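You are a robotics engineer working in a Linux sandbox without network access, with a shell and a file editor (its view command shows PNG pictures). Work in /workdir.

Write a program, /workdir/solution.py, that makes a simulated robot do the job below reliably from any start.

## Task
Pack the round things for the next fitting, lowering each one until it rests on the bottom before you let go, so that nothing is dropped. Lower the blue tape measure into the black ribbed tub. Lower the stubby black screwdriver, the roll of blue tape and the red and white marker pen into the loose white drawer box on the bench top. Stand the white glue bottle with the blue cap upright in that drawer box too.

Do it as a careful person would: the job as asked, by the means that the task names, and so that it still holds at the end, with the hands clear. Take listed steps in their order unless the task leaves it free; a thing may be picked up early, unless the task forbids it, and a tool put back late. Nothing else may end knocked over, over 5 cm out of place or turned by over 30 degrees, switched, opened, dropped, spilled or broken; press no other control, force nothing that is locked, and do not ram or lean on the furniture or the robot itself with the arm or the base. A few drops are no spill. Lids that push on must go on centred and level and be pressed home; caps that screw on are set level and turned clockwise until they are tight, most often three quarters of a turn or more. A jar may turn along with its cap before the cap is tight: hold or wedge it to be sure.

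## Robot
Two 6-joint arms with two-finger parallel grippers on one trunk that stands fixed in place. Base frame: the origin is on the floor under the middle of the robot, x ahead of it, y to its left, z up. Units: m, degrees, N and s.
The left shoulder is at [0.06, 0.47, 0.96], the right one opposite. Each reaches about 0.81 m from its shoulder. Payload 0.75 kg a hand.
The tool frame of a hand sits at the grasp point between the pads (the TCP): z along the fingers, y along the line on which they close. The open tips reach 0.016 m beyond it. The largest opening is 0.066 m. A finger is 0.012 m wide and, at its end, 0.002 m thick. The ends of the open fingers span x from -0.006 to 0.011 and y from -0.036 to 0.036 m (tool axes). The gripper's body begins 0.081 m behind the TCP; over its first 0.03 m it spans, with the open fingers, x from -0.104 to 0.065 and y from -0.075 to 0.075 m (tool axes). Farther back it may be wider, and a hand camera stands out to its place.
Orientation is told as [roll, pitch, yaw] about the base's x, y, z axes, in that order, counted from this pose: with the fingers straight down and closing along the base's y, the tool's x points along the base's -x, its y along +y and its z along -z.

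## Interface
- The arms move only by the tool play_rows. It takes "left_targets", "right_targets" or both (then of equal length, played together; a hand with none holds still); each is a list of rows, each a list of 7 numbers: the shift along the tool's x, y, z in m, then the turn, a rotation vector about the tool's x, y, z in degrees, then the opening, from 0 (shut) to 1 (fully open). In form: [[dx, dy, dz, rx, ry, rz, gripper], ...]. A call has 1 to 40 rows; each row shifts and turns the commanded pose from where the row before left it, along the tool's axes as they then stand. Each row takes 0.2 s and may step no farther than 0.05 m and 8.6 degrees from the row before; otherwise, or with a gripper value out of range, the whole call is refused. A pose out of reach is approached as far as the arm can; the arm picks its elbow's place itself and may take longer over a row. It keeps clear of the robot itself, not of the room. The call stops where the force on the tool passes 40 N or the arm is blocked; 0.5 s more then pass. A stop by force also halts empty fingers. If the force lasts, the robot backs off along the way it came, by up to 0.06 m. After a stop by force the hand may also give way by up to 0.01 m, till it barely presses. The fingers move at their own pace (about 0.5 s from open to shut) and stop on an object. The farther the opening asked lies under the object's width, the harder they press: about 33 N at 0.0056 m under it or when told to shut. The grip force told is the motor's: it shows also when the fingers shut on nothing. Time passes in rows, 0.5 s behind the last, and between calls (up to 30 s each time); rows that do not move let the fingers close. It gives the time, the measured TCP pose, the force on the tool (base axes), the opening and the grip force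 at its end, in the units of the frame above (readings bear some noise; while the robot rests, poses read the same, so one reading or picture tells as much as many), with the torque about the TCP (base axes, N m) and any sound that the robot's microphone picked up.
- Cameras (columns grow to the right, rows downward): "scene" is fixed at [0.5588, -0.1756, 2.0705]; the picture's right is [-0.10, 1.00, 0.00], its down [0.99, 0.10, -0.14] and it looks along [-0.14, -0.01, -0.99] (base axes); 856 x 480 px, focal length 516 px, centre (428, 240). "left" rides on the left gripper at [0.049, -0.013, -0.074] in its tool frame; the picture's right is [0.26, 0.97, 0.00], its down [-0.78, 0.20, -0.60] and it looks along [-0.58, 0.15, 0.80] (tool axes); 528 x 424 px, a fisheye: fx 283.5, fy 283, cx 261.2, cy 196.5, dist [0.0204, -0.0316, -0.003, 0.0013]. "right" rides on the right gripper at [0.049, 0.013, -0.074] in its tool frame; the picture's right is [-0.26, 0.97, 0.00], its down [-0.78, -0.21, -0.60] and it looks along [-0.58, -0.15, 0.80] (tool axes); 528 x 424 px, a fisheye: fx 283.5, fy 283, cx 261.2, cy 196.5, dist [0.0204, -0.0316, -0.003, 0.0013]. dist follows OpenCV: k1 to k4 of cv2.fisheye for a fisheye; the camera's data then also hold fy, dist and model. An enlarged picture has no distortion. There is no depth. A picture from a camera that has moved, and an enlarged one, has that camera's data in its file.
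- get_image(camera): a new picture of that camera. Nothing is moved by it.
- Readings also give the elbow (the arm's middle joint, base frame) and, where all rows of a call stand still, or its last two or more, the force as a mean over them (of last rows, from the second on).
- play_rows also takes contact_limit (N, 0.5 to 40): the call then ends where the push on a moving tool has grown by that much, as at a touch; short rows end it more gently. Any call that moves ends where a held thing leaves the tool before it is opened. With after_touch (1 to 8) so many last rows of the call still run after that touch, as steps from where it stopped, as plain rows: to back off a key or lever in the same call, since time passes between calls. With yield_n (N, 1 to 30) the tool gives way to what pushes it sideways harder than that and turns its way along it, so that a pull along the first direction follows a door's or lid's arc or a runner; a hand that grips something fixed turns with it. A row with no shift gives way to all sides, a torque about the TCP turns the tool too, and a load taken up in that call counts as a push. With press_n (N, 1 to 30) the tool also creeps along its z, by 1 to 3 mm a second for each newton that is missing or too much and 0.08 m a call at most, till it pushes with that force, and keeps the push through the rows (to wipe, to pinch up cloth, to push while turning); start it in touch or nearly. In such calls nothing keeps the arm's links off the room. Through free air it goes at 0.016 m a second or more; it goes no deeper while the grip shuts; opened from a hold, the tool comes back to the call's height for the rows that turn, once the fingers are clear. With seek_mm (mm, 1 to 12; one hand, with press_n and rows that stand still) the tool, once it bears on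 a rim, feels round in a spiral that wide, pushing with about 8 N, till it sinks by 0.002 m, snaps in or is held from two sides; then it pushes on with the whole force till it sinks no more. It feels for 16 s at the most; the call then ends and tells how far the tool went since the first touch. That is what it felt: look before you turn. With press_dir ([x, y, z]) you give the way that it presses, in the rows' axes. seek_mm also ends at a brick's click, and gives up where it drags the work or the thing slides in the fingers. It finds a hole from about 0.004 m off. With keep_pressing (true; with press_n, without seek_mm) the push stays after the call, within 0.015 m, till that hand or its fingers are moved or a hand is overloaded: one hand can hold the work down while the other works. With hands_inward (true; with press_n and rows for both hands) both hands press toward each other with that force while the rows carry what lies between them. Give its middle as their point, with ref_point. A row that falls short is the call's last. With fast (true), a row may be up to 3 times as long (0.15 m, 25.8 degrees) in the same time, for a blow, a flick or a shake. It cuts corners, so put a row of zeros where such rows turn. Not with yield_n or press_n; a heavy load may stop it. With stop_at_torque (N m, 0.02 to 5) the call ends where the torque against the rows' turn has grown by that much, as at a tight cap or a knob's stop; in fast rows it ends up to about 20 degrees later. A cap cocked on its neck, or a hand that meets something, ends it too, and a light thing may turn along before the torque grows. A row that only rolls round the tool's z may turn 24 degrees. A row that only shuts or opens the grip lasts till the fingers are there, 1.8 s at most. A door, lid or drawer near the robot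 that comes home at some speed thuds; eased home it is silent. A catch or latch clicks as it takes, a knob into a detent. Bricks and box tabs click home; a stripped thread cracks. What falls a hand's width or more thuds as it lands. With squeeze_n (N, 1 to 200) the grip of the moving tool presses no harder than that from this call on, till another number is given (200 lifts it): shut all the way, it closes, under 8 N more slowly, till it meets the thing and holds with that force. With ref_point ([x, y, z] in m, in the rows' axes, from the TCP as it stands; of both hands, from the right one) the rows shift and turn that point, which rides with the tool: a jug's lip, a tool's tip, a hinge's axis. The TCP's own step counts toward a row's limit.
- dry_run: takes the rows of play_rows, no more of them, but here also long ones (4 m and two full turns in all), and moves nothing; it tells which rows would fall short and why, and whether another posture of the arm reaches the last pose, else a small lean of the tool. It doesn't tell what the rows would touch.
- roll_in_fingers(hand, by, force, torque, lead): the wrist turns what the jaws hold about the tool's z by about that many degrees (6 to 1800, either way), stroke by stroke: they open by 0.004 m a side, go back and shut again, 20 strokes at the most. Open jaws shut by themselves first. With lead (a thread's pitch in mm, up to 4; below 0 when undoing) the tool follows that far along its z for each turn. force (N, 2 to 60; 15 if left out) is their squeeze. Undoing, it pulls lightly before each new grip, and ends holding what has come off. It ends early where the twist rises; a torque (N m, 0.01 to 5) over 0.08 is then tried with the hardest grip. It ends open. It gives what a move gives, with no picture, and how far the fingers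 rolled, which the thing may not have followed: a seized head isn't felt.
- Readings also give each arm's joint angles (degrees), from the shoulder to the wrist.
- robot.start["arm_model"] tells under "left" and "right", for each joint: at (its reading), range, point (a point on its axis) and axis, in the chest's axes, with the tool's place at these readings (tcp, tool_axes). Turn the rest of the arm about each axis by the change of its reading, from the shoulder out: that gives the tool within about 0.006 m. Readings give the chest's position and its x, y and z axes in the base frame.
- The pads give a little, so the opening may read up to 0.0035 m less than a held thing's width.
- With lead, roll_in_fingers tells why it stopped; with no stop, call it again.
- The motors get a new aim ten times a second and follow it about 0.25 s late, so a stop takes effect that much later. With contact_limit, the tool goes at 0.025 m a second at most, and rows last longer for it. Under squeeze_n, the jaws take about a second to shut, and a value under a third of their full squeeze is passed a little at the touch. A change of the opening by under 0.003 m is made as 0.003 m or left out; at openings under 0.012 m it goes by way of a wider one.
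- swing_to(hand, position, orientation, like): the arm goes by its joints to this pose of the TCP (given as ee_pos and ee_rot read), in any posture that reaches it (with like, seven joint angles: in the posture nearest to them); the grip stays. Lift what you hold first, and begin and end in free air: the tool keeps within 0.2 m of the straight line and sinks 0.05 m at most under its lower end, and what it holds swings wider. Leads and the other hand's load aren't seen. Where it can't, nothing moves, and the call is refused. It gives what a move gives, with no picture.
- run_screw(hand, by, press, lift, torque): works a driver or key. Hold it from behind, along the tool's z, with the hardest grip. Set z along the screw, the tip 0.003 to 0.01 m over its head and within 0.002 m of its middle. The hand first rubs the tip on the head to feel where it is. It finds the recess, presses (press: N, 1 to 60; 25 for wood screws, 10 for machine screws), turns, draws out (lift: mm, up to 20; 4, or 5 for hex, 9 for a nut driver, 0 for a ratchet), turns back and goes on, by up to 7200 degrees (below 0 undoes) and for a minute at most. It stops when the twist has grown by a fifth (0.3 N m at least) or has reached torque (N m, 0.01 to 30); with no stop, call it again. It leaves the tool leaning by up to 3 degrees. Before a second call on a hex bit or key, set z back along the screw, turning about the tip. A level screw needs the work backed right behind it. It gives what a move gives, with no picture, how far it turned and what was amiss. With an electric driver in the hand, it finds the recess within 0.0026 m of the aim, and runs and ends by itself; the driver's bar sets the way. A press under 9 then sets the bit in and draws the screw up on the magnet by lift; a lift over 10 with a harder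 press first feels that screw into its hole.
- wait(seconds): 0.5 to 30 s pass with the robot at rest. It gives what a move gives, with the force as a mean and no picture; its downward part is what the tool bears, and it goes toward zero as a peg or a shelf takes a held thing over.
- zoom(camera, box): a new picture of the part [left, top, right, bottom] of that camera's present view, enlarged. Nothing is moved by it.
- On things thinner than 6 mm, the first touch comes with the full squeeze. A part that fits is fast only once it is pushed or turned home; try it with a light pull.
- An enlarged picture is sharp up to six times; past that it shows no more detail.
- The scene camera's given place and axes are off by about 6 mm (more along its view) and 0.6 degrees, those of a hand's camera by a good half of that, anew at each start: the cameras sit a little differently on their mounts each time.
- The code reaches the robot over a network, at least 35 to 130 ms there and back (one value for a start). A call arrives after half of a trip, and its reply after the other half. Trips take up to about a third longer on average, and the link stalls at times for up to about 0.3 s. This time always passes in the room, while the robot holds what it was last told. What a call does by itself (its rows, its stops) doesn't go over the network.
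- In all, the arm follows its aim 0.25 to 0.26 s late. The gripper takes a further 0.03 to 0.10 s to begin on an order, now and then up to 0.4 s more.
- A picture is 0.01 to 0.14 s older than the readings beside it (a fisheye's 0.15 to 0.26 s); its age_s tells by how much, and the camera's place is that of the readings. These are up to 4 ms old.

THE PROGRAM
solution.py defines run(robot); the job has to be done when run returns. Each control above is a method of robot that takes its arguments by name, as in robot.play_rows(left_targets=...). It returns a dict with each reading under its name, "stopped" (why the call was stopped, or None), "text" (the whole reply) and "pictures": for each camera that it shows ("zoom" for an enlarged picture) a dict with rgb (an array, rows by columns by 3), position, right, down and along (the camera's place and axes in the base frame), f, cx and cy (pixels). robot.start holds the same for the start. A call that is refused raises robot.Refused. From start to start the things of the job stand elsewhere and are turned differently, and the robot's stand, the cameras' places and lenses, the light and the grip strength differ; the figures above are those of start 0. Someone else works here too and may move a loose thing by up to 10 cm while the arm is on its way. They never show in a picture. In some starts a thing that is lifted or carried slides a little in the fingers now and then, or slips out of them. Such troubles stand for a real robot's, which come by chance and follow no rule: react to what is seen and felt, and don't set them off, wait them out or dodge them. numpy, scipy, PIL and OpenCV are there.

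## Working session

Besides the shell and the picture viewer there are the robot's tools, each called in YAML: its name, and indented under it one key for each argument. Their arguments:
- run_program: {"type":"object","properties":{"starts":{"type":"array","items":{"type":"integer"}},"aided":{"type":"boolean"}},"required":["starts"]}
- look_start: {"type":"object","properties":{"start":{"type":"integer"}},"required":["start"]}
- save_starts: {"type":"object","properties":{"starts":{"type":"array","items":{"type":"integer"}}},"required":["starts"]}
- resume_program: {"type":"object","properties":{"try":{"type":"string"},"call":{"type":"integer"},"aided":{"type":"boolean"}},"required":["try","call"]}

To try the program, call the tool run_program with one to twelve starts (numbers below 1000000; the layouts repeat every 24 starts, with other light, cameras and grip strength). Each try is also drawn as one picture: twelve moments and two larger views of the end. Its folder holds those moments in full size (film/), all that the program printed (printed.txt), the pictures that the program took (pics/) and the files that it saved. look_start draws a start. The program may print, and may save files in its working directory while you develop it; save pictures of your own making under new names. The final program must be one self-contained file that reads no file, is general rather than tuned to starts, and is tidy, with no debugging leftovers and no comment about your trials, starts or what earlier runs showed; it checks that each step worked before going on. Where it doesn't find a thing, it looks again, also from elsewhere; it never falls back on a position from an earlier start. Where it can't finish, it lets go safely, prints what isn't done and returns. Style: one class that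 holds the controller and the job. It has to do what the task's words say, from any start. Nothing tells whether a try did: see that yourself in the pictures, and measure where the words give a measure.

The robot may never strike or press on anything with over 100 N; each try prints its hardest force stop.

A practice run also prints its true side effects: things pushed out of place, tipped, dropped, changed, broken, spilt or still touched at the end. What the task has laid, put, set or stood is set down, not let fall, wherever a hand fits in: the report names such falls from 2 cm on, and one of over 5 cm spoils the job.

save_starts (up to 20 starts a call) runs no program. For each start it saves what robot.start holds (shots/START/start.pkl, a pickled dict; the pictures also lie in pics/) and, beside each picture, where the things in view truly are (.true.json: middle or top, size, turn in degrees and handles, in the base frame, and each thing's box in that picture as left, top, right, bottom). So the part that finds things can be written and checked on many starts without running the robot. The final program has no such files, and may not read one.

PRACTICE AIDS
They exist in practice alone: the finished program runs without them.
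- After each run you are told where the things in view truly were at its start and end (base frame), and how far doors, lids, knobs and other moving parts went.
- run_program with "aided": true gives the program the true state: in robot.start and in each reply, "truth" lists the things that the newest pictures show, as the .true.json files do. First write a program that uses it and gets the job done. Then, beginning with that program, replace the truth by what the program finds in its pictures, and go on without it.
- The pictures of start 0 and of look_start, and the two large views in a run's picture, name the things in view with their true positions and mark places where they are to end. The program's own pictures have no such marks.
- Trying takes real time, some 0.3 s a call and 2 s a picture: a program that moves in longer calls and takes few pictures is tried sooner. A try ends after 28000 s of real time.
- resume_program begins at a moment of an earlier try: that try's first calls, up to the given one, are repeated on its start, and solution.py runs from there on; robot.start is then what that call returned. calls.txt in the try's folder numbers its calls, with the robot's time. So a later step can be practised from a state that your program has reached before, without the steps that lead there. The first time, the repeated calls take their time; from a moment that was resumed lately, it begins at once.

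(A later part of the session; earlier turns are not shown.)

run_program:
  starts: [2,3,4,5,6,7,8,9,10,11,12,13]
  aided: true

```text
start 2: the program ran to its end; ended at 53 s after 28 calls; force stops 0; side effects: none; picture: runs/007_start2/film.png
truly, at the start (base frame, m): tape measure middle [0.44, -0.348, 0.853], turned -122.0 degrees; ribbed tub middle [0.336, -0.163, 0.855], turned 86.0 degrees; stubby screwdriver middle [0.316, -0.367, 0.836], turned 54.0 degrees; drawer box middle [0.6, 0.05, 0.87], turned -90.0 degrees; masking tape middle [0.326, 0.202, 0.832], turned -128.0 degrees; marker pen middle [0.303, 0.002, 0.829], turned -55.0 degrees; glue bottle middle [0.451, 0.491, 0.902], turned -165.0 degrees; glue bottle cap middle [0.451, 0.491, 0.976], turned -165.0 degrees
truly, at the end (base frame, m): tape measure middle [0.44, -0.348, 0.853], turned -122.0 degrees; ribbed tub middle [0.336, -0.163, 0.855], turned 86.0 degrees; stubby screwdriver middle [0.316, -0.367, 0.836], turned 54.0 degrees; drawer box middle [0.6, 0.05, 0.87], turned -90.0 degrees; masking tape middle [0.326, 0.202, 0.832], turned -128.0 degrees; marker pen middle [0.303, 0.002, 0.829], turned -55.0 degrees; glue bottle middle [0.451, 0.491, 0.902], turned -165.0 degrees; glue bottle cap middle [0.451, 0.491, 0.976], turned -165.0 degrees
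truly, parts that move: left release lever of the drawer box slides from 0 (shut) to 4 (open) mm: -0 at the start, -0 to -0 on the way, -0 at the end; first runner screw slides from 0 (shut) to 12 (open) mm: 0 at the start, 0 to 0 on the way, 0 at the end; second runner screw slides from 0 (shut) to 12 (open) mm: 0 at the start, 0 to 0 on the way, 0 at the end; right release lever of the drawer box slides from 0 (shut) to 4 (open) mm: -0 at the start, -0 to -0 on the way, -0 at the end
survey 1.9 []
left 5 2.1 [ 0.3  0.3 -0.3 -0.3  2.3 -1.3]
right 5 2.1 [-0.2  0.1  0.1  1.4  0.9  3.5]

start 3: the program ran to its end; ended at 54 s after 28 calls; force stops 0; side effects: none; picture: runs/007_start3/film.png
truly, at the start (base frame, m): tape measure middle [0.594, -0.292, 0.853], turned -95.0 degrees; ribbed tub middle [0.38, -0.131, 0.855], turned 108.0 degrees; stubby screwdriver middle [0.34, -0.388, 0.836], turned 100.0 degrees; drawer box middle [0.65, 0.05, 0.87], turned -90.0 degrees; masking tape middle [0.381, 0.345, 0.832], turned 174.0 degrees; marker pen middle [0.401, 0.071, 0.829], turned -103.0 degrees; glue bottle middle [0.515, 0.415, 0.902], turned -88.0 degrees; third runner screw middle [0.645, -0.645, 0.847], slid to 0.0 (shut 0.0, open 0.012); glue bottle cap middle [0.515, 0.415, 0.976], turned -88.0 degrees; side panel middle [0.645, -0.55, 0.835], turned -90.0 degrees
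truly, at the end (base frame, m): tape measure middle [0.594, -0.292, 0.853], turned -95.0 degrees; ribbed tub middle [0.38, -0.131, 0.855], turned 108.0 degrees; stubby screwdriver middle [0.34, -0.388, 0.836], turned 100.0 degrees; drawer box middle [0.65, 0.05, 0.87], turned -90.0 degrees; masking tape middle [0.381, 0.345, 0.832], turned 174.0 degrees; marker pen middle [0.401, 0.071, 0.829], turned -103.0 degrees; glue bottle middle [0.515, 0.415, 0.902], turned -88.0 degrees; glue bottle cap middle [0.515, 0.415, 0.976], turned -88.0 degrees
truly, parts that move: third runner screw slides from 0 (shut) to 12 (open) mm: 0 at the start, 0 to 0 on the way, 0 at the end; left release lever of the drawer box slides from 0 (shut) to 4 (open) mm: -0 at the start, -0 to -0 on the way, -0 at the end; first runner screw slides from 0 (shut) to 12 (open) mm: 0 at the start, 0 to 0 on the way, 0 at the end; second runner screw slides from 0 (shut) to 12 (open) mm: 0 at the start, 0 to 0 on the way, 0 at the end; right release lever of the drawer box slides from 0 (shut) to 4 (open) mm: -0 at the start, -0 to -0 on the way, -0 at the end
survey 1.9 []
left 5 2.0 [-0.2  0.2 -0.1  0.4 -2.6 -0.4]
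right 5 2.0 [-0.2 -0.1  0.5  0.6  2.   1. ]

start 4: the program ran to its end; ended at 52 s after 28 calls; force stops 0; side effects: none; picture: runs/007_start4/film.png
truly, at the start (base frame, m): tape measure middle [0.341, -0.286, 0.853], turned 79.0 degrees; ribbed tub middle [0.276, -0.056, 0.855], turned -94.0 degrees; stubby screwdriver middle [0.289, -0.172, 0.836], turned -4.0 degrees; drawer box middle [0.55, 0.1, 0.87], turned -90.0 degrees; masking tape middle [0.285, 0.32, 0.832], turned 13.0 degrees; marker pen middle [0.292, 0.127, 0.829], turned 23.0 degrees; glue bottle middle [0.262, 0.475, 0.902], turned -159.0 degrees; glue bottle cap middle [0.262, 0.475, 0.976], turned -159.0 degrees
truly, at the end (base frame, m): tape measure middle [0.341, -0.286, 0.853], turned 79.0 degrees; ribbed tub middle [0.276, -0.056, 0.855], turned -94.0 degrees; stubby screwdriver middle [0.289, -0.172, 0.836], turned -4.0 degrees; drawer box middle [0.55, 0.1, 0.87], turned -90.0 degrees; masking tape middle [0.285, 0.32, 0.832], turned 13.0 degrees; marker pen middle [0.292, 0.127, 0.829], turned 23.0 degrees; glue bottle middle [0.262, 0.475, 0.902], turned -159.0 degrees; glue bottle cap middle [0.262, 0.475, 0.976], turned -159.0 degrees
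truly, parts that move: first runner screw slides from 0 (shut) to 12 (open) mm: 0 at the start, 0 to 0 on the way, 0 at the end; second runner screw slides from 0 (shut) to 12 (open) mm: 0 at the start, 0 to 0 on the way, 0 at the end; third runner screw slides from 0 (shut) to 12 (open) mm: 0 at the start, 0 to 0 on the way, 0 at the end; right release lever of the drawer box slides from 0 (shut) to 4 (open) mm: -0 at the start, -0 to -0 on the way, -0 at the end; first nail slides from 0 (shut) to 14 (open) mm: 0 at the start, 0 to 0 on the way, 0 at the end
survey 2.0 []
left 5 1.9 [-1.8  0.   0.5  6.2 -3.4  0.9]
right 5 2.0 [-0.7 -0.1  0.3  1.9 -0.7  3.2]

start 5: the program ran to its end; ended at 53 s after 28 calls; force stops 0; side effects: none; picture: runs/007_start5/film.png
truly, at the start (base frame, m): tape measure middle [0.581, -0.267, 0.853], turned 3.0 degrees; ribbed tub middle [0.371, -0.153, 0.855], turned 3.0 degrees; stubby screwdriver middle [0.44, -0.371, 0.836], turned 172.0 degrees; drawer box middle [0.65, 0.05, 0.87], turned -90.0 degrees; masking tape middle [0.371, 0.205, 0.832], turned -117.0 degrees; marker pen middle [0.356, 0.031, 0.829], turned 0.0 degrees; glue bottle middle [0.454, 0.424, 0.902], turned -169.0 degrees; glue bottle cap middle [0.454, 0.424, 0.976], turned -169.0 degrees
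truly, at the end (base frame, m): tape measure middle [0.581, -0.267, 0.853], turned 3.0 degrees; ribbed tub middle [0.371, -0.153, 0.855], turned 3.0 degrees; stubby screwdriver middle [0.44, -0.371, 0.836], turned 172.0 degrees; drawer box middle [0.65, 0.05, 0.87], turned -90.0 degrees; masking tape middle [0.371, 0.205, 0.832], turned -117.0 degrees; marker pen middle [0.356, 0.031, 0.829], turned 0.0 degrees; glue bottle middle [0.454, 0.424, 0.902], turned -169.0 degrees; glue bottle cap middle [0.454, 0.424, 0.976], turned -169.0 degrees
truly, parts that move: left release lever of the drawer box slides from 0 (shut) to 4 (open) mm: -0 at the start, -0 to -0 on the way, -0 at the end; first runner screw slides from 0 (shut) to 12 (open) mm: 0 at the start, 0 to 0 on the way, 0 at the end; second runner screw slides from 0 (shut) to 12 (open) mm: 0 at the start, 0 to 0 on the way, 0 at the end; right release lever of the drawer box slides from 0 (shut) to 4 (open) mm: -0 at the start, -0 to -0 on the way, -0 at the end
survey 2.0 []
left 5 2.1 [-0.3  0.2  0.3 -0.1 -1.7 -7.8]
right 5 2.3 [-0.  -0.2  0.2 -1.   1.7 -0.3]

start 6: the program ran to its end; ended at 52 s after 28 calls; force stops 0; side effects: none; picture: runs/007_start6/film.png
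truly, at the start (base frame, m): tape measure middle [0.348, -0.174, 0.853], turned 159.0 degrees; ribbed tub middle [0.322, -0.018, 0.855], turned -161.0 degrees; stubby screwdriver middle [0.454, -0.279, 0.836], turned -176.0 degrees; drawer box middle [0.615, 0.157, 0.87], turned 86.0 degrees; masking tape middle [0.324, 0.343, 0.832], turned 156.0 degrees; marker pen middle [0.296, 0.142, 0.829], turned 45.0 degrees; glue bottle middle [0.457, 0.512, 0.902], turned -49.0 degrees; glue bottle cap middle [0.457, 0.512, 0.976], turned -49.0 degrees
truly, at the end (base frame, m): tape measure middle [0.348, -0.174, 0.853], turned 159.0 degrees; ribbed tub middle [0.322, -0.018, 0.855], turned -161.0 degrees; stubby screwdriver middle [0.454, -0.279, 0.836], turned -176.0 degrees; drawer box middle [0.615, 0.157, 0.87], turned 86.0 degrees; masking tape middle [0.324, 0.343, 0.832], turned 156.0 degrees; marker pen middle [0.296, 0.142, 0.829], turned 45.0 degrees; glue bottle middle [0.457, 0.512, 0.902], turned -49.0 degrees; glue bottle cap middle [0.457, 0.512, 0.976], turned -49.0 degrees
truly, parts that move: first runner screw slides from 0 (shut) to 12 (open) mm: 0 at the start, 0 to 0 on the way, 0 at the end; left release lever of the drawer box slides from 0 (shut) to 4 (open) mm: -0 at the start, -0 to -0 on the way, -0 at the end; second runner screw slides from 0 (shut) to 12 (open) mm: 0 at the start, 0 to 0 on the way, 0 at the end; third runner screw slides from 0 (shut) to 12 (open) mm: 0 at the start, 0 to 0 on the way, 0 at the end
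survey 2.0 []
left 5 2.1 [ 0.4 -0.2  0.1 -2.5  1.2 -0.9]
right 5 2.3 [-1.  -0.   0.7  1.1  0.6  0.7]

start 7: the program ran to its end; ended at 52 s after 28 calls; force stops 0; side effects: none; picture: runs/007_start7/film.png
truly, at the start (base frame, m): tape measure middle [0.399, -0.281, 0.853], turned 170.0 degrees; ribbed tub middle [0.304, -0.166, 0.855], turned -174.0 degrees; stubby screwdriver middle [0.444, -0.376, 0.836], turned -168.0 degrees; drawer box middle [0.6, 0.05, 0.87], turned -90.0 degrees; masking tape middle [0.324, 0.349, 0.832], turned -141.0 degrees; marker pen middle [0.311, 0.002, 0.829], turned 118.0 degrees; glue bottle middle [0.498, 0.436, 0.902], turned -17.0 degrees; glue bottle cap middle [0.498, 0.436, 0.976], turned -17.0 degrees
truly, at the end (base frame, m): tape measure middle [0.399, -0.281, 0.853], turned 170.0 degrees; ribbed tub middle [0.304, -0.166, 0.855], turned -174.0 degrees; stubby screwdriver middle [0.444, -0.376, 0.836], turned -168.0 degrees; drawer box middle [0.6, 0.05, 0.87], turned -90.0 degrees; masking tape middle [0.324, 0.349, 0.832], turned -141.0 degrees; marker pen middle [0.311, 0.002, 0.829], turned 118.0 degrees; glue bottle middle [0.498, 0.436, 0.902], turned -17.0 degrees; glue bottle cap middle [0.498, 0.436, 0.976], turned -17.0 degrees
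truly, parts that move: left release lever of the drawer box slides from 0 (shut) to 4 (open) mm: -0 at the start, -0 to -0 on the way, -0 at the end; first runner screw slides from 0 (shut) to 12 (open) mm: 0 at the start, 0 to 0 on the way, 0 at the end; second runner screw slides from 0 (shut) to 12 (open) mm: 0 at the start, 0 to 0 on the way, 0 at the end; right release lever of the drawer box slides from 0 (shut) to 4 (open) mm: -0 at the start, -0 to -0 on the way, -0 at the end
survey 1.9 []
left 5 2.1 [ 1.   0.4 -0.1 -1.3  0.4  1.7]
right 5 2.1 [ 1.2 -0.4  1.1 -2.  -2.   1.5]

start 8: the program ran to its end; ended at 52 s after 28 calls; force stops 0; side effects: none; picture: runs/007_start8/film.png
truly, at the start (base frame, m): tape measure middle [0.417, -0.321, 0.853], turned 64.0 degrees; ribbed tub middle [0.33, -0.15, 0.855], turned -90.0 degrees; stubby screwdriver middle [0.306, -0.282, 0.836], turned 118.0 degrees; drawer box middle [0.6, 0.05, 0.87], turned -90.0 degrees; masking tape middle [0.331, 0.296, 0.832], turned -171.0 degrees; marker pen middle [0.294, 0.083, 0.829], turned 136.0 degrees; glue bottle middle [0.46, 0.405, 0.902], turned 5.0 degrees; glue bottle cap middle [0.46, 0.405, 0.976], turned 5.0 degrees
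truly, at the end (base frame, m): tape measure middle [0.417, -0.321, 0.853], turned 64.0 degrees; ribbed tub middle [0.33, -0.15, 0.855], turned -90.0 degrees; stubby screwdriver middle [0.306, -0.282, 0.836], turned 118.0 degrees; drawer box middle [0.6, 0.05, 0.87], turned -90.0 degrees; masking tape middle [0.331, 0.296, 0.832], turned -171.0 degrees; marker pen middle [0.294, 0.083, 0.829], turned 136.0 degrees; glue bottle middle [0.46, 0.405, 0.902], turned 5.0 degrees; glue bottle cap middle [0.46, 0.405, 0.976], turned 5.0 degrees
truly, parts that move: left release lever of the drawer box slides from 0 (shut) to 4 (open) mm: -0 at the start, -0 to -0 on the way, -0 at the end; first runner screw slides from 0 (shut) to 12 (open) mm: 0 at the start, 0 to 0 on the way, 0 at the end; second runner screw slides from 0 (shut) to 12 (open) mm: 0 at the start, 0 to 0 on the way, 0 at the end; right release lever of the drawer box slides from 0 (shut) to 4 (open) mm: -0 at the start, -0 to -0 on the way, -0 at the end
survey 1.9 []
left 5 2.0 [ 0.4 -0.   0.3 -0.5  0.5  2.6]
right 5 2.0 [ 0.  -0.2  0.5  1.  -0.3 -3.4]

start 9: the program ran to its end; ended at 54 s after 28 calls; force stops 0; side effects: none; picture: runs/007_start9/film.png
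truly, at the start (base frame, m): tape measure middle [0.445, -0.28, 0.853], turned 67.0 degrees; ribbed tub middle [0.309, -0.081, 0.855], turned -5.0 degrees; stubby screwdriver middle [0.315, -0.33, 0.836], turned 141.0 degrees; drawer box middle [0.678, 0.096, 0.87], turned 86.0 degrees; masking tape middle [0.411, 0.349, 0.832], turned 87.0 degrees; marker pen middle [0.377, 0.156, 0.829], turned -124.0 degrees; glue bottle middle [0.425, 0.549, 0.902], turned -149.0 degrees; glue bottle cap middle [0.425, 0.549, 0.976], turned -149.0 degrees
truly, at the end (base frame, m): tape measure middle [0.445, -0.28, 0.853], turned 67.0 degrees; ribbed tub middle [0.309, -0.081, 0.855], turned -5.0 degrees; stubby screwdriver middle [0.315, -0.33, 0.836], turned 141.0 degrees; drawer box middle [0.678, 0.096, 0.87], turned 86.0 degrees; masking tape middle [0.411, 0.349, 0.832], turned 87.0 degrees; marker pen middle [0.377, 0.156, 0.829], turned -124.0 degrees; glue bottle middle [0.425, 0.549, 0.902], turned -149.0 degrees; glue bottle cap middle [0.425, 0.549, 0.976], turned -149.0 degrees
truly, parts that move: first runner screw slides from 0 (shut) to 12 (open) mm: 0 at the start, 0 to 0 on the way, 0 at the end; second runner screw slides from 0 (shut) to 12 (open) mm: 0 at the start, 0 to 0 on the way, 0 at the end; third runner screw slides from 0 (shut) to 12 (open) mm: 0 at the start, 0 to 0 on the way, 0 at the end; left release lever of the drawer box slides from 0 (shut) to 4 (open) mm: -0 at the start, -0 to -0 on the way, -0 at the end; first nail slides from 0 (shut) to 14 (open) mm: 0 at the start, 0 to 0 on the way, 0 at the end
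survey 2.1 []
left 5 2.3 [ 0.9 -0.1  0.1 -3.5 -0.2  1.8]
right 5 2.3 [ 0.3  0.1 -0.  -1.8 -0.5 -3.7]

start 10: the program ran to its end; ended at 53 s after 28 calls; force stops 0; side effects: none; picture: runs/007_start10/film.png
truly, at the start (base frame, m): tape measure middle [0.415, -0.214, 0.853], turned -125.0 degrees; ribbed tub middle [0.259, -0.051, 0.855], turned 80.0 degrees; stubby screwdriver middle [0.219, -0.241, 0.836], turned 87.0 degrees; drawer box middle [0.55, 0.1, 0.87], turned -90.0 degrees; masking tape middle [0.251, 0.252, 0.832], turned -85.0 degrees; marker pen middle [0.243, 0.106, 0.829], turned -73.0 degrees; glue bottle middle [0.276, 0.439, 0.902], turned -72.0 degrees; glue bottle cap middle [0.276, 0.439, 0.976], turned -72.0 degrees
truly, at the end (base frame, m): tape measure middle [0.415, -0.214, 0.853], turned -125.0 degrees; ribbed tub middle [0.259, -0.051, 0.855], turned 80.0 degrees; stubby screwdriver middle [0.219, -0.241, 0.836], turned 87.0 degrees; drawer box middle [0.55, 0.1, 0.87], turned -90.0 degrees; masking tape middle [0.251, 0.252, 0.832], turned -85.0 degrees; marker pen middle [0.243, 0.106, 0.829], turned -73.0 degrees; glue bottle middle [0.276, 0.439, 0.902], turned -72.0 degrees; glue bottle cap middle [0.276, 0.439, 0.976], turned -72.0 degrees
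truly, parts that move: first runner screw slides from 0 (shut) to 12 (open) mm: 0 at the start, 0 to 0 on the way, 0 at the end; second runner screw slides from 0 (shut) to 12 (open) mm: 0 at the start, 0 to 0 on the way, 0 at the end; third runner screw slides from 0 (shut) to 12 (open) mm: 0 at the start, 0 to 0 on the way, 0 at the end; right release lever of the drawer box slides from 0 (shut) to 4 (open) mm: -0 at the start, -0 to -0 on the way, -0 at the end; first nail slides from 0 (shut) to 14 (open) mm: 0 at the start, 0 to 0 on the way, 0 at the end
survey 2.1 []
left 5 2.0 [ 0.6 -0.2  0.3 -1.5 -1.6  0.8]
right 5 2.2 [ 0.3  0.   0.1 -0.9 -0.6 -1.7]

start 11: the program ran to its end; ended at 52 s after 28 calls; force stops 0; side effects: none; picture: runs/007_start11/film.png
truly, at the start (base frame, m): tape measure middle [0.439, -0.319, 0.853], turned 6.0 degrees; ribbed tub middle [0.331, -0.136, 0.855], turned -14.0 degrees; stubby screwdriver middle [0.304, -0.279, 0.836], turned 128.0 degrees; drawer box middle [0.6, 0.05, 0.87], turned -90.0 degrees; masking tape middle [0.308, 0.177, 0.832], turned -146.0 degrees; marker pen middle [0.309, 0.01, 0.829], turned 151.0 degrees; glue bottle middle [0.42, 0.462, 0.902], turned 122.0 degrees; glue bottle cap middle [0.42, 0.462, 0.976], turned 122.0 degrees
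truly, at the end (base frame, m): tape measure middle [0.439, -0.319, 0.853], turned 6.0 degrees; ribbed tub middle [0.331, -0.136, 0.855], turned -14.0 degrees; stubby screwdriver middle [0.304, -0.279, 0.836], turned 128.0 degrees; drawer box middle [0.6, 0.05, 0.87], turned -90.0 degrees; masking tape middle [0.308, 0.177, 0.832], turned -146.0 degrees; marker pen middle [0.309, 0.01, 0.829], turned 151.0 degrees; glue bottle middle [0.42, 0.462, 0.902], turned 122.0 degrees; glue bottle cap middle [0.42, 0.462, 0.976], turned 122.0 degrees
truly, parts that move: left release lever of the drawer box slides from 0 (shut) to 4 (open) mm: -0 at the start, -0 to -0 on the way, -0 at the end; first runner screw slides from 0 (shut) to 12 (open) mm: 0 at the start, 0 to 0 on the way, 0 at the end; second runner screw slides from 0 (shut) to 12 (open) mm: 0 at the start, 0 to 0 on the way, 0 at the end; right release lever of the drawer box slides from 0 (shut) to 4 (open) mm: -0 at the start, -0 to -0 on the way, -0 at the end
survey 2.1 []
left 5 2.0 [ 1.1 -0.1  0.4 -2.6 -0.4 -1.4]
right 5 2.1 [-0.   0.1 -0.2  0.9 -0.1 -0.1]

start 12: the program ran to its end; ended at 53 s after 28 calls; force stops 0; side effects: none; picture: runs/007_start12/film.png
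truly, at the start (base frame, m): tape measure middle [0.433, -0.151, 0.853], turned 8.0 degrees; ribbed tub middle [0.33, -0.05, 0.855], turned -90.0 degrees; stubby screwdriver middle [0.37, -0.279, 0.836], turned -112.0 degrees; drawer box middle [0.67, 0.119, 0.87], turned 91.0 degrees; masking tape middle [0.359, 0.365, 0.832], turned 66.0 degrees; marker pen middle [0.342, 0.12, 0.829], turned 100.0 degrees; glue bottle middle [0.332, 0.534, 0.902], turned 129.0 degrees; glue bottle cap middle [0.332, 0.534, 0.976], turned 129.0 degrees
truly, at the end (base frame, m): tape measure middle [0.433, -0.151, 0.853], turned 8.0 degrees; ribbed tub middle [0.33, -0.05, 0.855], turned -90.0 degrees; stubby screwdriver middle [0.37, -0.279, 0.836], turned -112.0 degrees; drawer box middle [0.67, 0.119, 0.87], turned 91.0 degrees; masking tape middle [0.359, 0.365, 0.832], turned 66.0 degrees; marker pen middle [0.342, 0.12, 0.829], turned 100.0 degrees; glue bottle middle [0.332, 0.534, 0.902], turned 129.0 degrees; glue bottle cap middle [0.332, 0.534, 0.976], turned 129.0 degrees
truly, parts that move: first runner screw slides from 0 (shut) to 12 (open) mm: 0 at the start, 0 to 0 on the way, 0 at the end; second runner screw slides from 0 (shut) to 12 (open) mm: 0 at the start, 0 to 0 on the way, 0 at the end; third runner screw slides from 0 (shut) to 12 (open) mm: 0 at the start, 0 to 0 on the way, 0 at the end; left release lever of the drawer box slides from 0 (shut) to 4 (open) mm: -0 at the start, -0 to -0 on the way, -0 at the end
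survey 2.0 []
left 5 2.1 [ 1.  -0.1  0.5 -2.2  0.1  3. ]
right 5 2.3 [-0.4  0.2  0.1  1.7 -2.4 -2.5]

start 13: the program ran to its end; ended at 51 s after 28 calls; force stops 0; side effects: none; picture: runs/007_start13/film.png
truly, at the start (base frame, m): tape measure middle [0.4, -0.387, 0.853], turned 15.0 degrees; ribbed tub middle [0.33, -0.15, 0.855], turned -90.0 degrees; stubby screwdriver middle [0.362, -0.284, 0.836], turned -89.0 degrees; drawer box middle [0.634, 0.036, 0.87], turned 100.0 degrees; masking tape middle [0.327, 0.248, 0.832], turned -169.0 degrees; marker pen middle [0.33, 0.076, 0.829], turned -91.0 degrees; glue bottle middle [0.4, 0.491, 0.902], turned -140.0 degrees; glue bottle cap middle [0.4, 0.491, 0.976], turned -140.0 degrees
truly, at the end (base frame, m): tape measure middle [0.4, -0.387, 0.853], turned 15.0 degrees; ribbed tub middle [0.33, -0.15, 0.855], turned -90.0 degrees; stubby screwdriver middle [0.362, -0.284, 0.836], turned -89.0 degrees; drawer box middle [0.634, 0.036, 0.87], turned 100.0 degrees; masking tape middle [0.327, 0.248, 0.832], turned -169.0 degrees; marker pen middle [0.33, 0.076, 0.829], turned -91.0 degrees; glue bottle middle [0.4, 0.491, 0.902], turned -140.0 degrees; glue bottle cap middle [0.4, 0.491, 0.976], turned -140.0 degrees
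truly, parts that move: right release lever of the drawer box slides from 0 (shut) to 4 (open) mm: -0 at the start, -0 to -0 on the way, -0 at the end; first runner screw slides from 0 (shut) to 12 (open) mm: 0 at the start, 0 to 0 on the way, 0 at the end; second runner screw slides from 0 (shut) to 12 (open) mm: 0 at the start, 0 to 0 on the way, 0 at the end; left release lever of the drawer box slides from 0 (shut) to 4 (open) mm: -0 at the start, -0 to -0 on the way, -0 at the end
survey 1.9 ['glue bottle']
left 5 2.2 [-0.5  0.2  0.2  1.1 -0.7  2.9]
right 5 2.1 [-1.2 -0.2  0.5  3.1 -2.8  2.4]
```

run_program:
  starts: [14,15,16,17,18,19,20,21,22,23]
  aided: true

```text
start 14: the program ran to its end; ended at 54 s after 28 calls; force stops 0; side effects: none; picture: runs/008_start14/film.png
truly, at the start (base frame, m): tape measure middle [0.447, -0.231, 0.853], turned -19.0 degrees; ribbed tub middle [0.289, -0.166, 0.855], turned -105.0 degrees; stubby screwdriver middle [0.322, -0.39, 0.836], turned -132.0 degrees; drawer box middle [0.586, 0.107, 0.87], turned 96.0 degrees; masking tape middle [0.281, 0.251, 0.832], turned 60.0 degrees; marker pen middle [0.315, 0.064, 0.829], turned -128.0 degrees; glue bottle middle [0.271, 0.415, 0.902], turned 132.0 degrees; glue bottle cap middle [0.271, 0.415, 0.976], turned 132.0 degrees
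truly, at the end (base frame, m): tape measure middle [0.447, -0.231, 0.853], turned -19.0 degrees; ribbed tub middle [0.289, -0.166, 0.855], turned -105.0 degrees; stubby screwdriver middle [0.322, -0.39, 0.836], turned -132.0 degrees; drawer box middle [0.586, 0.107, 0.87], turned 96.0 degrees; masking tape middle [0.281, 0.251, 0.832], turned 60.0 degrees; marker pen middle [0.315, 0.064, 0.829], turned -128.0 degrees; glue bottle middle [0.271, 0.415, 0.902], turned 132.0 degrees; glue bottle cap middle [0.271, 0.415, 0.976], turned 132.0 degrees
truly, parts that move: right release lever of the drawer box slides from 0 (shut) to 4 (open) mm: -0 at the start, -0 to -0 on the way, -0 at the end; first runner screw slides from 0 (shut) to 12 (open) mm: 0 at the start, 0 to 0 on the way, 0 at the end; second runner screw slides from 0 (shut) to 12 (open) mm: 0 at the start, 0 to 0 on the way, 0 at the end; left release lever of the drawer box slides from 0 (shut) to 4 (open) mm: -0 at the start, -0 to -0 on the way, -0 at the end; first nail slides from 0 (shut) to 14 (open) mm: 0 at the start, 0 to 0 on the way, 0 at the end
survey 2.2 []
left 5 1.9 [0.  0.  0.3 1.8 0.5 1.6]
right 5 2.3 [ 0.1 -0.1 -0.   1.6  0.2 -0.9]

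start 15: the program ran to its end; ended at 52 s after 28 calls; force stops 0; side effects: none; picture: runs/008_start15/film.png
truly, at the start (base frame, m): tape measure middle [0.537, -0.266, 0.853], turned 139.0 degrees; ribbed tub middle [0.308, -0.164, 0.855], turned -164.0 degrees; stubby screwdriver middle [0.309, -0.326, 0.836], turned -59.0 degrees; drawer box middle [0.6, 0.05, 0.87], turned -90.0 degrees; masking tape middle [0.313, 0.209, 0.832], turned -169.0 degrees; marker pen middle [0.294, 0.012, 0.829], turned -42.0 degrees; glue bottle middle [0.41, 0.391, 0.902], turned -92.0 degrees; glue bottle cap middle [0.41, 0.391, 0.976], turned -92.0 degrees
truly, at the end (base frame, m): tape measure middle [0.537, -0.266, 0.853], turned 139.0 degrees; ribbed tub middle [0.308, -0.164, 0.855], turned -164.0 degrees; stubby screwdriver middle [0.309, -0.326, 0.836], turned -59.0 degrees; drawer box middle [0.6, 0.05, 0.87], turned -90.0 degrees; masking tape middle [0.313, 0.209, 0.832], turned -169.0 degrees; marker pen middle [0.294, 0.012, 0.829], turned -42.0 degrees; glue bottle middle [0.41, 0.391, 0.902], turned -92.0 degrees; glue bottle cap middle [0.41, 0.391, 0.976], turned -92.0 degrees
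truly, parts that move: left release lever of the drawer box slides from 0 (shut) to 4 (open) mm: -0 at the start, -0 to -0 on the way, -0 at the end; first runner screw slides from 0 (shut) to 12 (open) mm: 0 at the start, 0 to 0 on the way, 0 at the end; second runner screw slides from 0 (shut) to 12 (open) mm: 0 at the start, 0 to 0 on the way, 0 at the end; right release lever of the drawer box slides from 0 (shut) to 4 (open) mm: -0 at the start, -0 to -0 on the way, -0 at the end
survey 2.3 []
left 5 2.0 [ 1.2 -0.8  0.9 -3.8  0.1 -1.6]
right 5 2.3 [-0.1 -0.4  0.9  1.5  0.9 -1.4]

start 16: the program ran to its end; ended at 53 s after 28 calls; force stops 0; side effects: none; picture: runs/008_start16/film.png
truly, at the start (base frame, m): tape measure middle [0.403, -0.289, 0.853], turned 99.0 degrees; ribbed tub middle [0.33, -0.15, 0.855], turned -90.0 degrees; stubby screwdriver middle [0.327, -0.392, 0.836], turned -7.0 degrees; drawer box middle [0.621, 0.014, 0.87], turned 92.0 degrees; masking tape middle [0.331, 0.305, 0.832], turned -150.0 degrees; marker pen middle [0.316, 0.005, 0.829], turned -100.0 degrees; glue bottle middle [0.397, 0.455, 0.902], turned 109.0 degrees; glue bottle cap middle [0.397, 0.455, 0.976], turned 109.0 degrees
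truly, at the end (base frame, m): tape measure middle [0.403, -0.289, 0.853], turned 99.0 degrees; ribbed tub middle [0.33, -0.15, 0.855], turned -90.0 degrees; stubby screwdriver middle [0.327, -0.392, 0.836], turned -7.0 degrees; drawer box middle [0.621, 0.014, 0.87], turned 92.0 degrees; masking tape middle [0.331, 0.305, 0.832], turned -150.0 degrees; marker pen middle [0.316, 0.005, 0.829], turned -100.0 degrees; glue bottle middle [0.397, 0.455, 0.902], turned 109.0 degrees; glue bottle cap middle [0.397, 0.455, 0.976], turned 109.0 degrees
truly, parts that move: right release lever of the drawer box slides from 0 (shut) to 4 (open) mm: -0 at the start, -0 to -0 on the way, -0 at the end; first runner screw slides from 0 (shut) to 12 (open) mm: 0 at the start, 0 to 0 on the way, 0 at the end; second runner screw slides from 0 (shut) to 12 (open) mm: 0 at the start, 0 to 0 on the way, 0 at the end; left release lever of the drawer box slides from 0 (shut) to 4 (open) mm: -0 at the start, -0 to -0 on the way, -0 at the end
survey 2.2 []
left 5 2.3 [ 1.3  0.3 -0.2 -3.2 -1.1 -1.4]
right 5 2.2 [ 1.   0.3  0.1 -2.5  2.4 -4.7]

start 17: the program ran to its end; ended at 52 s after 28 calls; force stops 0; side effects: none; picture: runs/008_start17/film.png
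truly, at the start (base frame, m): tape measure middle [0.475, -0.425, 0.853], turned 106.0 degrees; ribbed tub middle [0.314, -0.158, 0.855], turned -26.0 degrees; stubby screwdriver middle [0.322, -0.441, 0.836], turned -49.0 degrees; drawer box middle [0.637, 0.022, 0.87], turned 87.0 degrees; masking tape middle [0.321, 0.261, 0.832], turned 107.0 degrees; marker pen middle [0.334, -0.002, 0.829], turned -30.0 degrees; glue bottle middle [0.439, 0.485, 0.902], turned -79.0 degrees; glue bottle cap middle [0.439, 0.485, 0.976], turned -79.0 degrees
truly, at the end (base frame, m): tape measure middle [0.475, -0.425, 0.853], turned 106.0 degrees; ribbed tub middle [0.314, -0.158, 0.855], turned -26.0 degrees; stubby screwdriver middle [0.322, -0.441, 0.836], turned -49.0 degrees; drawer box middle [0.637, 0.022, 0.87], turned 87.0 degrees; masking tape middle [0.321, 0.261, 0.832], turned 107.0 degrees; marker pen middle [0.334, -0.002, 0.829], turned -30.0 degrees; glue bottle middle [0.439, 0.485, 0.902], turned -79.0 degrees; glue bottle cap middle [0.439, 0.485, 0.976], turned -79.0 degrees
truly, parts that move: right release lever of the drawer box slides from 0 (shut) to 4 (open) mm: -0 at the start, -0 to -0 on the way, -0 at the end; first runner screw slides from 0 (shut) to 12 (open) mm: 0 at the start, 0 to 0 on the way, 0 at the end; second runner screw slides from 0 (shut) to 12 (open) mm: 0 at the start, 0 to 0 on the way, 0 at the end; left release lever of the drawer box slides from 0 (shut) to 4 (open) mm: -0 at the start, -0 to -0 on the way, -0 at the end
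survey 2.2 []
left 5 2.2 [ 1.  -0.5  0.6 -4.1  2.1 -0.3]
right 5 2.3 [-1.1  0.5 -0.2  1.7  1.3 -1. ]

start 18: the program ran to its end; ended at 53 s after 28 calls; force stops 0; side effects: none; picture: runs/008_start18/film.png
truly, at the start (base frame, m): tape measure middle [0.543, -0.228, 0.853], turned -16.0 degrees; ribbed tub middle [0.369, -0.074, 0.855], turned -108.0 degrees; stubby screwdriver middle [0.344, -0.328, 0.836], turned -100.0 degrees; drawer box middle [0.65, 0.1, 0.87], turned -90.0 degrees; masking tape middle [0.38, 0.239, 0.832], turned 79.0 degrees; marker pen middle [0.359, 0.143, 0.829], turned -178.0 degrees; glue bottle middle [0.428, 0.411, 0.902], turned -14.0 degrees; glue bottle cap middle [0.428, 0.411, 0.976], turned -14.0 degrees; third runner screw middle [0.645, -0.595, 0.847], slid to 0.0 (shut 0.0, open 0.012); side panel middle [0.645, -0.5, 0.835], turned -90.0 degrees
truly, at the end (base frame, m): tape measure middle [0.543, -0.228, 0.853], turned -16.0 degrees; ribbed tub middle [0.369, -0.074, 0.855], turned -108.0 degrees; stubby screwdriver middle [0.344, -0.328, 0.836], turned -100.0 degrees; drawer box middle [0.65, 0.1, 0.87], turned -90.0 degrees; masking tape middle [0.38, 0.239, 0.832], turned 79.0 degrees; marker pen middle [0.359, 0.143, 0.829], turned -178.0 degrees; glue bottle middle [0.428, 0.411, 0.902], turned -14.0 degrees; glue bottle cap middle [0.428, 0.411, 0.976], turned -14.0 degrees
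truly, parts that move: third runner screw slides from 0 (shut) to 12 (open) mm: 0 at the start, 0 to 0 on the way, 0 at the end; first runner screw slides from 0 (shut) to 12 (open) mm: 0 at the start, 0 to 0 on the way, 0 at the end; second runner screw slides from 0 (shut) to 12 (open) mm: 0 at the start, 0 to 0 on the way, 0 at the end; right release lever of the drawer box slides from 0 (shut) to 4 (open) mm: -0 at the start, -0 to -0 on the way, -0 at the end
survey 1.8 []
left 5 2.0 [ 0.   0.2  0.   1.4 -3.  -0.3]
right 5 2.2 [ 1.2  0.4 -0.1 -3.1  0.9 -4.7]

start 19: the program ran to its end; ended at 52 s after 28 calls; force stops 0; side effects: none; picture: runs/008_start19/film.png
truly, at the start (base frame, m): tape measure middle [0.313, -0.247, 0.853], turned -160.0 degrees; ribbed tub middle [0.363, -0.101, 0.855], turned 99.0 degrees; stubby screwdriver middle [0.367, -0.38, 0.836], turned -128.0 degrees; drawer box middle [0.647, 0.013, 0.87], turned -94.0 degrees; masking tape middle [0.361, 0.268, 0.832], turned -83.0 degrees; marker pen middle [0.242, 0.118, 0.829], turned 116.0 degrees; glue bottle middle [0.403, 0.46, 0.902], turned 49.0 degrees; glue bottle cap middle [0.403, 0.46, 0.976], turned 49.0 degrees
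truly, at the end (base frame, m): tape measure middle [0.313, -0.247, 0.853], turned -160.0 degrees; ribbed tub middle [0.363, -0.101, 0.855], turned 99.0 degrees; stubby screwdriver middle [0.367, -0.38, 0.836], turned -128.0 degrees; drawer box middle [0.647, 0.013, 0.87], turned -94.0 degrees; masking tape middle [0.361, 0.268, 0.832], turned -83.0 degrees; marker pen middle [0.242, 0.118, 0.829], turned 116.0 degrees; glue bottle middle [0.403, 0.46, 0.902], turned 49.0 degrees; glue bottle cap middle [0.403, 0.46, 0.976], turned 49.0 degrees
truly, parts that move: left release lever of the drawer box slides from 0 (shut) to 4 (open) mm: -0 at the start, -0 to -0 on the way, -0 at the end; first runner screw slides from 0 (shut) to 12 (open) mm: 0 at the start, 0 to 0 on the way, 0 at the end; second runner screw slides from 0 (shut) to 12 (open) mm: 0 at the start, 0 to 0 on the way, 0 at the end; right release lever of the drawer box slides from 0 (shut) to 4 (open) mm: -0 at the start, -0 to -0 on the way, -0 at the end; first nail slides from 0 (shut) to 14 (open) mm: 0 at the start, 0 to 0 on the way, 0 at the end
survey 1.9 []
left 5 2.3 [-0.3 -0.2  0.4  1.2 -1.7 -1.7]
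right 5 2.2 [-0.1 -0.5  0.7  1.7 -0.7 -1.4]

start 20: the program ran to its end; ended at 52 s after 28 calls; force stops 0; side effects: none; picture: runs/008_start20/film.png
truly, at the start (base frame, m): tape measure middle [0.347, -0.388, 0.853], turned 127.0 degrees; ribbed tub middle [0.293, -0.123, 0.855], turned -179.0 degrees; stubby screwdriver middle [0.386, -0.283, 0.836], turned -140.0 degrees; drawer box middle [0.597, 0.083, 0.87], turned 90.0 degrees; masking tape middle [0.287, 0.302, 0.832], turned -108.0 degrees; marker pen middle [0.287, 0.006, 0.829], turned 160.0 degrees; glue bottle middle [0.427, 0.451, 0.902], turned 85.0 degrees; glue bottle cap middle [0.427, 0.451, 0.976], turned 85.0 degrees
truly, at the end (base frame, m): tape measure middle [0.347, -0.388, 0.853], turned 127.0 degrees; ribbed tub middle [0.293, -0.123, 0.855], turned -179.0 degrees; stubby screwdriver middle [0.386, -0.283, 0.836], turned -140.0 degrees; drawer box middle [0.597, 0.083, 0.87], turned 90.0 degrees; masking tape middle [0.287, 0.302, 0.832], turned -108.0 degrees; marker pen middle [0.287, 0.006, 0.829], turned 160.0 degrees; glue bottle middle [0.427, 0.451, 0.902], turned 85.0 degrees; glue bottle cap middle [0.427, 0.451, 0.976], turned 85.0 degrees
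truly, parts that move: right release lever of the drawer box slides from 0 (shut) to 4 (open) mm: -0 at the start, -0 to -0 on the way, -0 at the end; first runner screw slides from 0 (shut) to 12 (open) mm: 0 at the start, 0 to 0 on the way, 0 at the end; second runner screw slides from 0 (shut) to 12 (open) mm: 0 at the start, 0 to 0 on the way, 0 at the end; third runner screw slides from 0 (shut) to 12 (open) mm: 0 at the start, 0 to 0 on the way, 0 at the end; left release lever of the drawer box slides from 0 (shut) to 4 (open) mm: -0 at the start, -0 to -0 on the way, -0 at the end; first nail slides from 0 (shut) to 14 (open) mm: 0 at the start, 0 to 0 on the way, 0 at the end
survey 1.9 ['glue bottle']
left 5 2.2 [ 0.6 -0.5  0.4 -1.8  0.7 -2.5]
right 5 2.2 [-0.2  0.4 -0.2  0.1  1.3 -5.8]

start 21: the program ran to its end; ended at 54 s after 28 calls; force stops 0; side effects: none; picture: runs/008_start21/film.png
truly, at the start (base frame, m): tape measure middle [0.351, -0.258, 0.853], turned -28.0 degrees; ribbed tub middle [0.259, -0.06, 0.855], turned 172.0 degrees; stubby screwdriver middle [0.262, -0.273, 0.836], turned -100.0 degrees; drawer box middle [0.619, 0.08, 0.87], turned -83.0 degrees; masking tape middle [0.259, 0.398, 0.832], turned -165.0 degrees; marker pen middle [0.298, 0.099, 0.829], turned -65.0 degrees; glue bottle middle [0.381, 0.514, 0.902], turned -126.0 degrees; glue bottle cap middle [0.381, 0.514, 0.976], turned -126.0 degrees
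truly, at the end (base frame, m): tape measure middle [0.351, -0.258, 0.853], turned -28.0 degrees; ribbed tub middle [0.259, -0.06, 0.855], turned 172.0 degrees; stubby screwdriver middle [0.262, -0.273, 0.836], turned -100.0 degrees; drawer box middle [0.619, 0.08, 0.87], turned -83.0 degrees; masking tape middle [0.259, 0.398, 0.832], turned -165.0 degrees; marker pen middle [0.298, 0.099, 0.829], turned -65.0 degrees; glue bottle middle [0.381, 0.514, 0.902], turned -126.0 degrees; glue bottle cap middle [0.381, 0.514, 0.976], turned -126.0 degrees
truly, parts that move: left release lever of the drawer box slides from 0 (shut) to 4 (open) mm: -0 at the start, -0 to -0 on the way, -0 at the end; first runner screw slides from 0 (shut) to 12 (open) mm: 0 at the start, 0 to 0 on the way, 0 at the end; second runner screw slides from 0 (shut) to 12 (open) mm: 0 at the start, 0 to 0 on the way, 0 at the end; third runner screw slides from 0 (shut) to 12 (open) mm: 0 at the start, 0 to 0 on the way, 0 at the end; right release lever of the drawer box slides from 0 (shut) to 4 (open) mm: -0 at the start, -0 to -0 on the way, -0 at the end; first nail slides from 0 (shut) to 14 (open) mm: 0 at the start, 0 to 0 on the way, 0 at the end
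survey 2.3 []
left 5 2.1 [ 0.2 -0.3  0.4 -0.9  1.7 -2.1]
right 5 2.3 [ 0.4  0.1  0.5 -1.5 -0.5 -1.3]

start 22: the program ran to its end; ended at 52 s after 28 calls; force stops 0; side effects: none; picture: runs/008_start22/film.png
truly, at the start (base frame, m): tape measure middle [0.514, -0.221, 0.853], turned 4.0 degrees; ribbed tub middle [0.285, -0.111, 0.855], turned -100.0 degrees; stubby screwdriver middle [0.31, -0.256, 0.836], turned 106.0 degrees; drawer box middle [0.557, 0.122, 0.87], turned 90.0 degrees; masking tape middle [0.278, 0.363, 0.832], turned 159.0 degrees; marker pen middle [0.323, 0.061, 0.829], turned 61.0 degrees; glue bottle middle [0.358, 0.541, 0.902], turned 3.0 degrees; glue bottle cap middle [0.358, 0.541, 0.976], turned 3.0 degrees
truly, at the end (base frame, m): tape measure middle [0.514, -0.221, 0.853], turned 4.0 degrees; ribbed tub middle [0.285, -0.111, 0.855], turned -100.0 degrees; stubby screwdriver middle [0.31, -0.256, 0.836], turned 106.0 degrees; drawer box middle [0.557, 0.122, 0.87], turned 90.0 degrees; masking tape middle [0.278, 0.363, 0.832], turned 159.0 degrees; marker pen middle [0.323, 0.061, 0.829], turned 61.0 degrees; glue bottle middle [0.358, 0.541, 0.902], turned 3.0 degrees; glue bottle cap middle [0.358, 0.541, 0.976], turned 3.0 degrees
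truly, parts that move: first runner screw slides from 0 (shut) to 12 (open) mm: 0 at the start, 0 to 0 on the way, 0 at the end; second runner screw slides from 0 (shut) to 12 (open) mm: 0 at the start, 0 to 0 on the way, 0 at the end; first nail slides from 0 (shut) to 14 (open) mm: 0 at the start, 0 to 0 on the way, 0 at the end; left release lever of the drawer box slides from 0 (shut) to 4 (open) mm: -0 at the start, -0 to -0 on the way, -0 at the end
survey 1.9 []
left 5 2.1 [ 0.3  0.6 -0.1 -0.3 -0.2  0.7]
right 5 2.1 [-1.3 -0.8  1.   5.4 -2.7 -4.1]

start 23: the program ran to its end; ended at 54 s after 28 calls; force stops 0; side effects: none; picture: runs/008_start23/film.png
truly, at the start (base frame, m): tape measure middle [0.462, -0.262, 0.853], turned 81.0 degrees; ribbed tub middle [0.328, -0.135, 0.855], turned -68.0 degrees; stubby screwdriver middle [0.304, -0.435, 0.836], turned 163.0 degrees; drawer box middle [0.6, 0.05, 0.87], turned -90.0 degrees; masking tape middle [0.311, 0.213, 0.832], turned -11.0 degrees; marker pen middle [0.335, 0.006, 0.829], turned -175.0 degrees; glue bottle middle [0.37, 0.393, 0.902], turned -10.0 degrees; glue bottle cap middle [0.37, 0.393, 0.976], turned -10.0 degrees
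truly, at the end (base frame, m): tape measure middle [0.462, -0.262, 0.853], turned 81.0 degrees; ribbed tub middle [0.328, -0.135, 0.855], turned -68.0 degrees; stubby screwdriver middle [0.304, -0.435, 0.836], turned 163.0 degrees; drawer box middle [0.6, 0.05, 0.87], turned -90.0 degrees; masking tape middle [0.311, 0.213, 0.832], turned -11.0 degrees; marker pen middle [0.335, 0.006, 0.829], turned -175.0 degrees; glue bottle middle [0.37, 0.393, 0.902], turned -10.0 degrees; glue bottle cap middle [0.37, 0.393, 0.976], turned -10.0 degrees
truly, parts that move: left release lever of the drawer box slides from 0 (shut) to 4 (open) mm: -0 at the start, -0 to -0 on the way, -0 at the end; first runner screw slides from 0 (shut) to 12 (open) mm: 0 at the start, 0 to 0 on the way, 0 at the end; second runner screw slides from 0 (shut) to 12 (open) mm: 0 at the start, 0 to 0 on the way, 0 at the end; third runner screw slides from 0 (shut) to 12 (open) mm: 0 at the start, 0 to 0 on the way, 0 at the end; right release lever of the drawer box slides from 0 (shut) to 4 (open) mm: -0 at the start, -0 to -0 on the way, -0 at the end
survey 2.0 []
left 5 2.0 [ 0.5 -0.1  0.2 -1.1  1.4  0.9]
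right 5 2.3 [ 1.4  0.2  0.2 -4.1 -0.6 -2.5]
```

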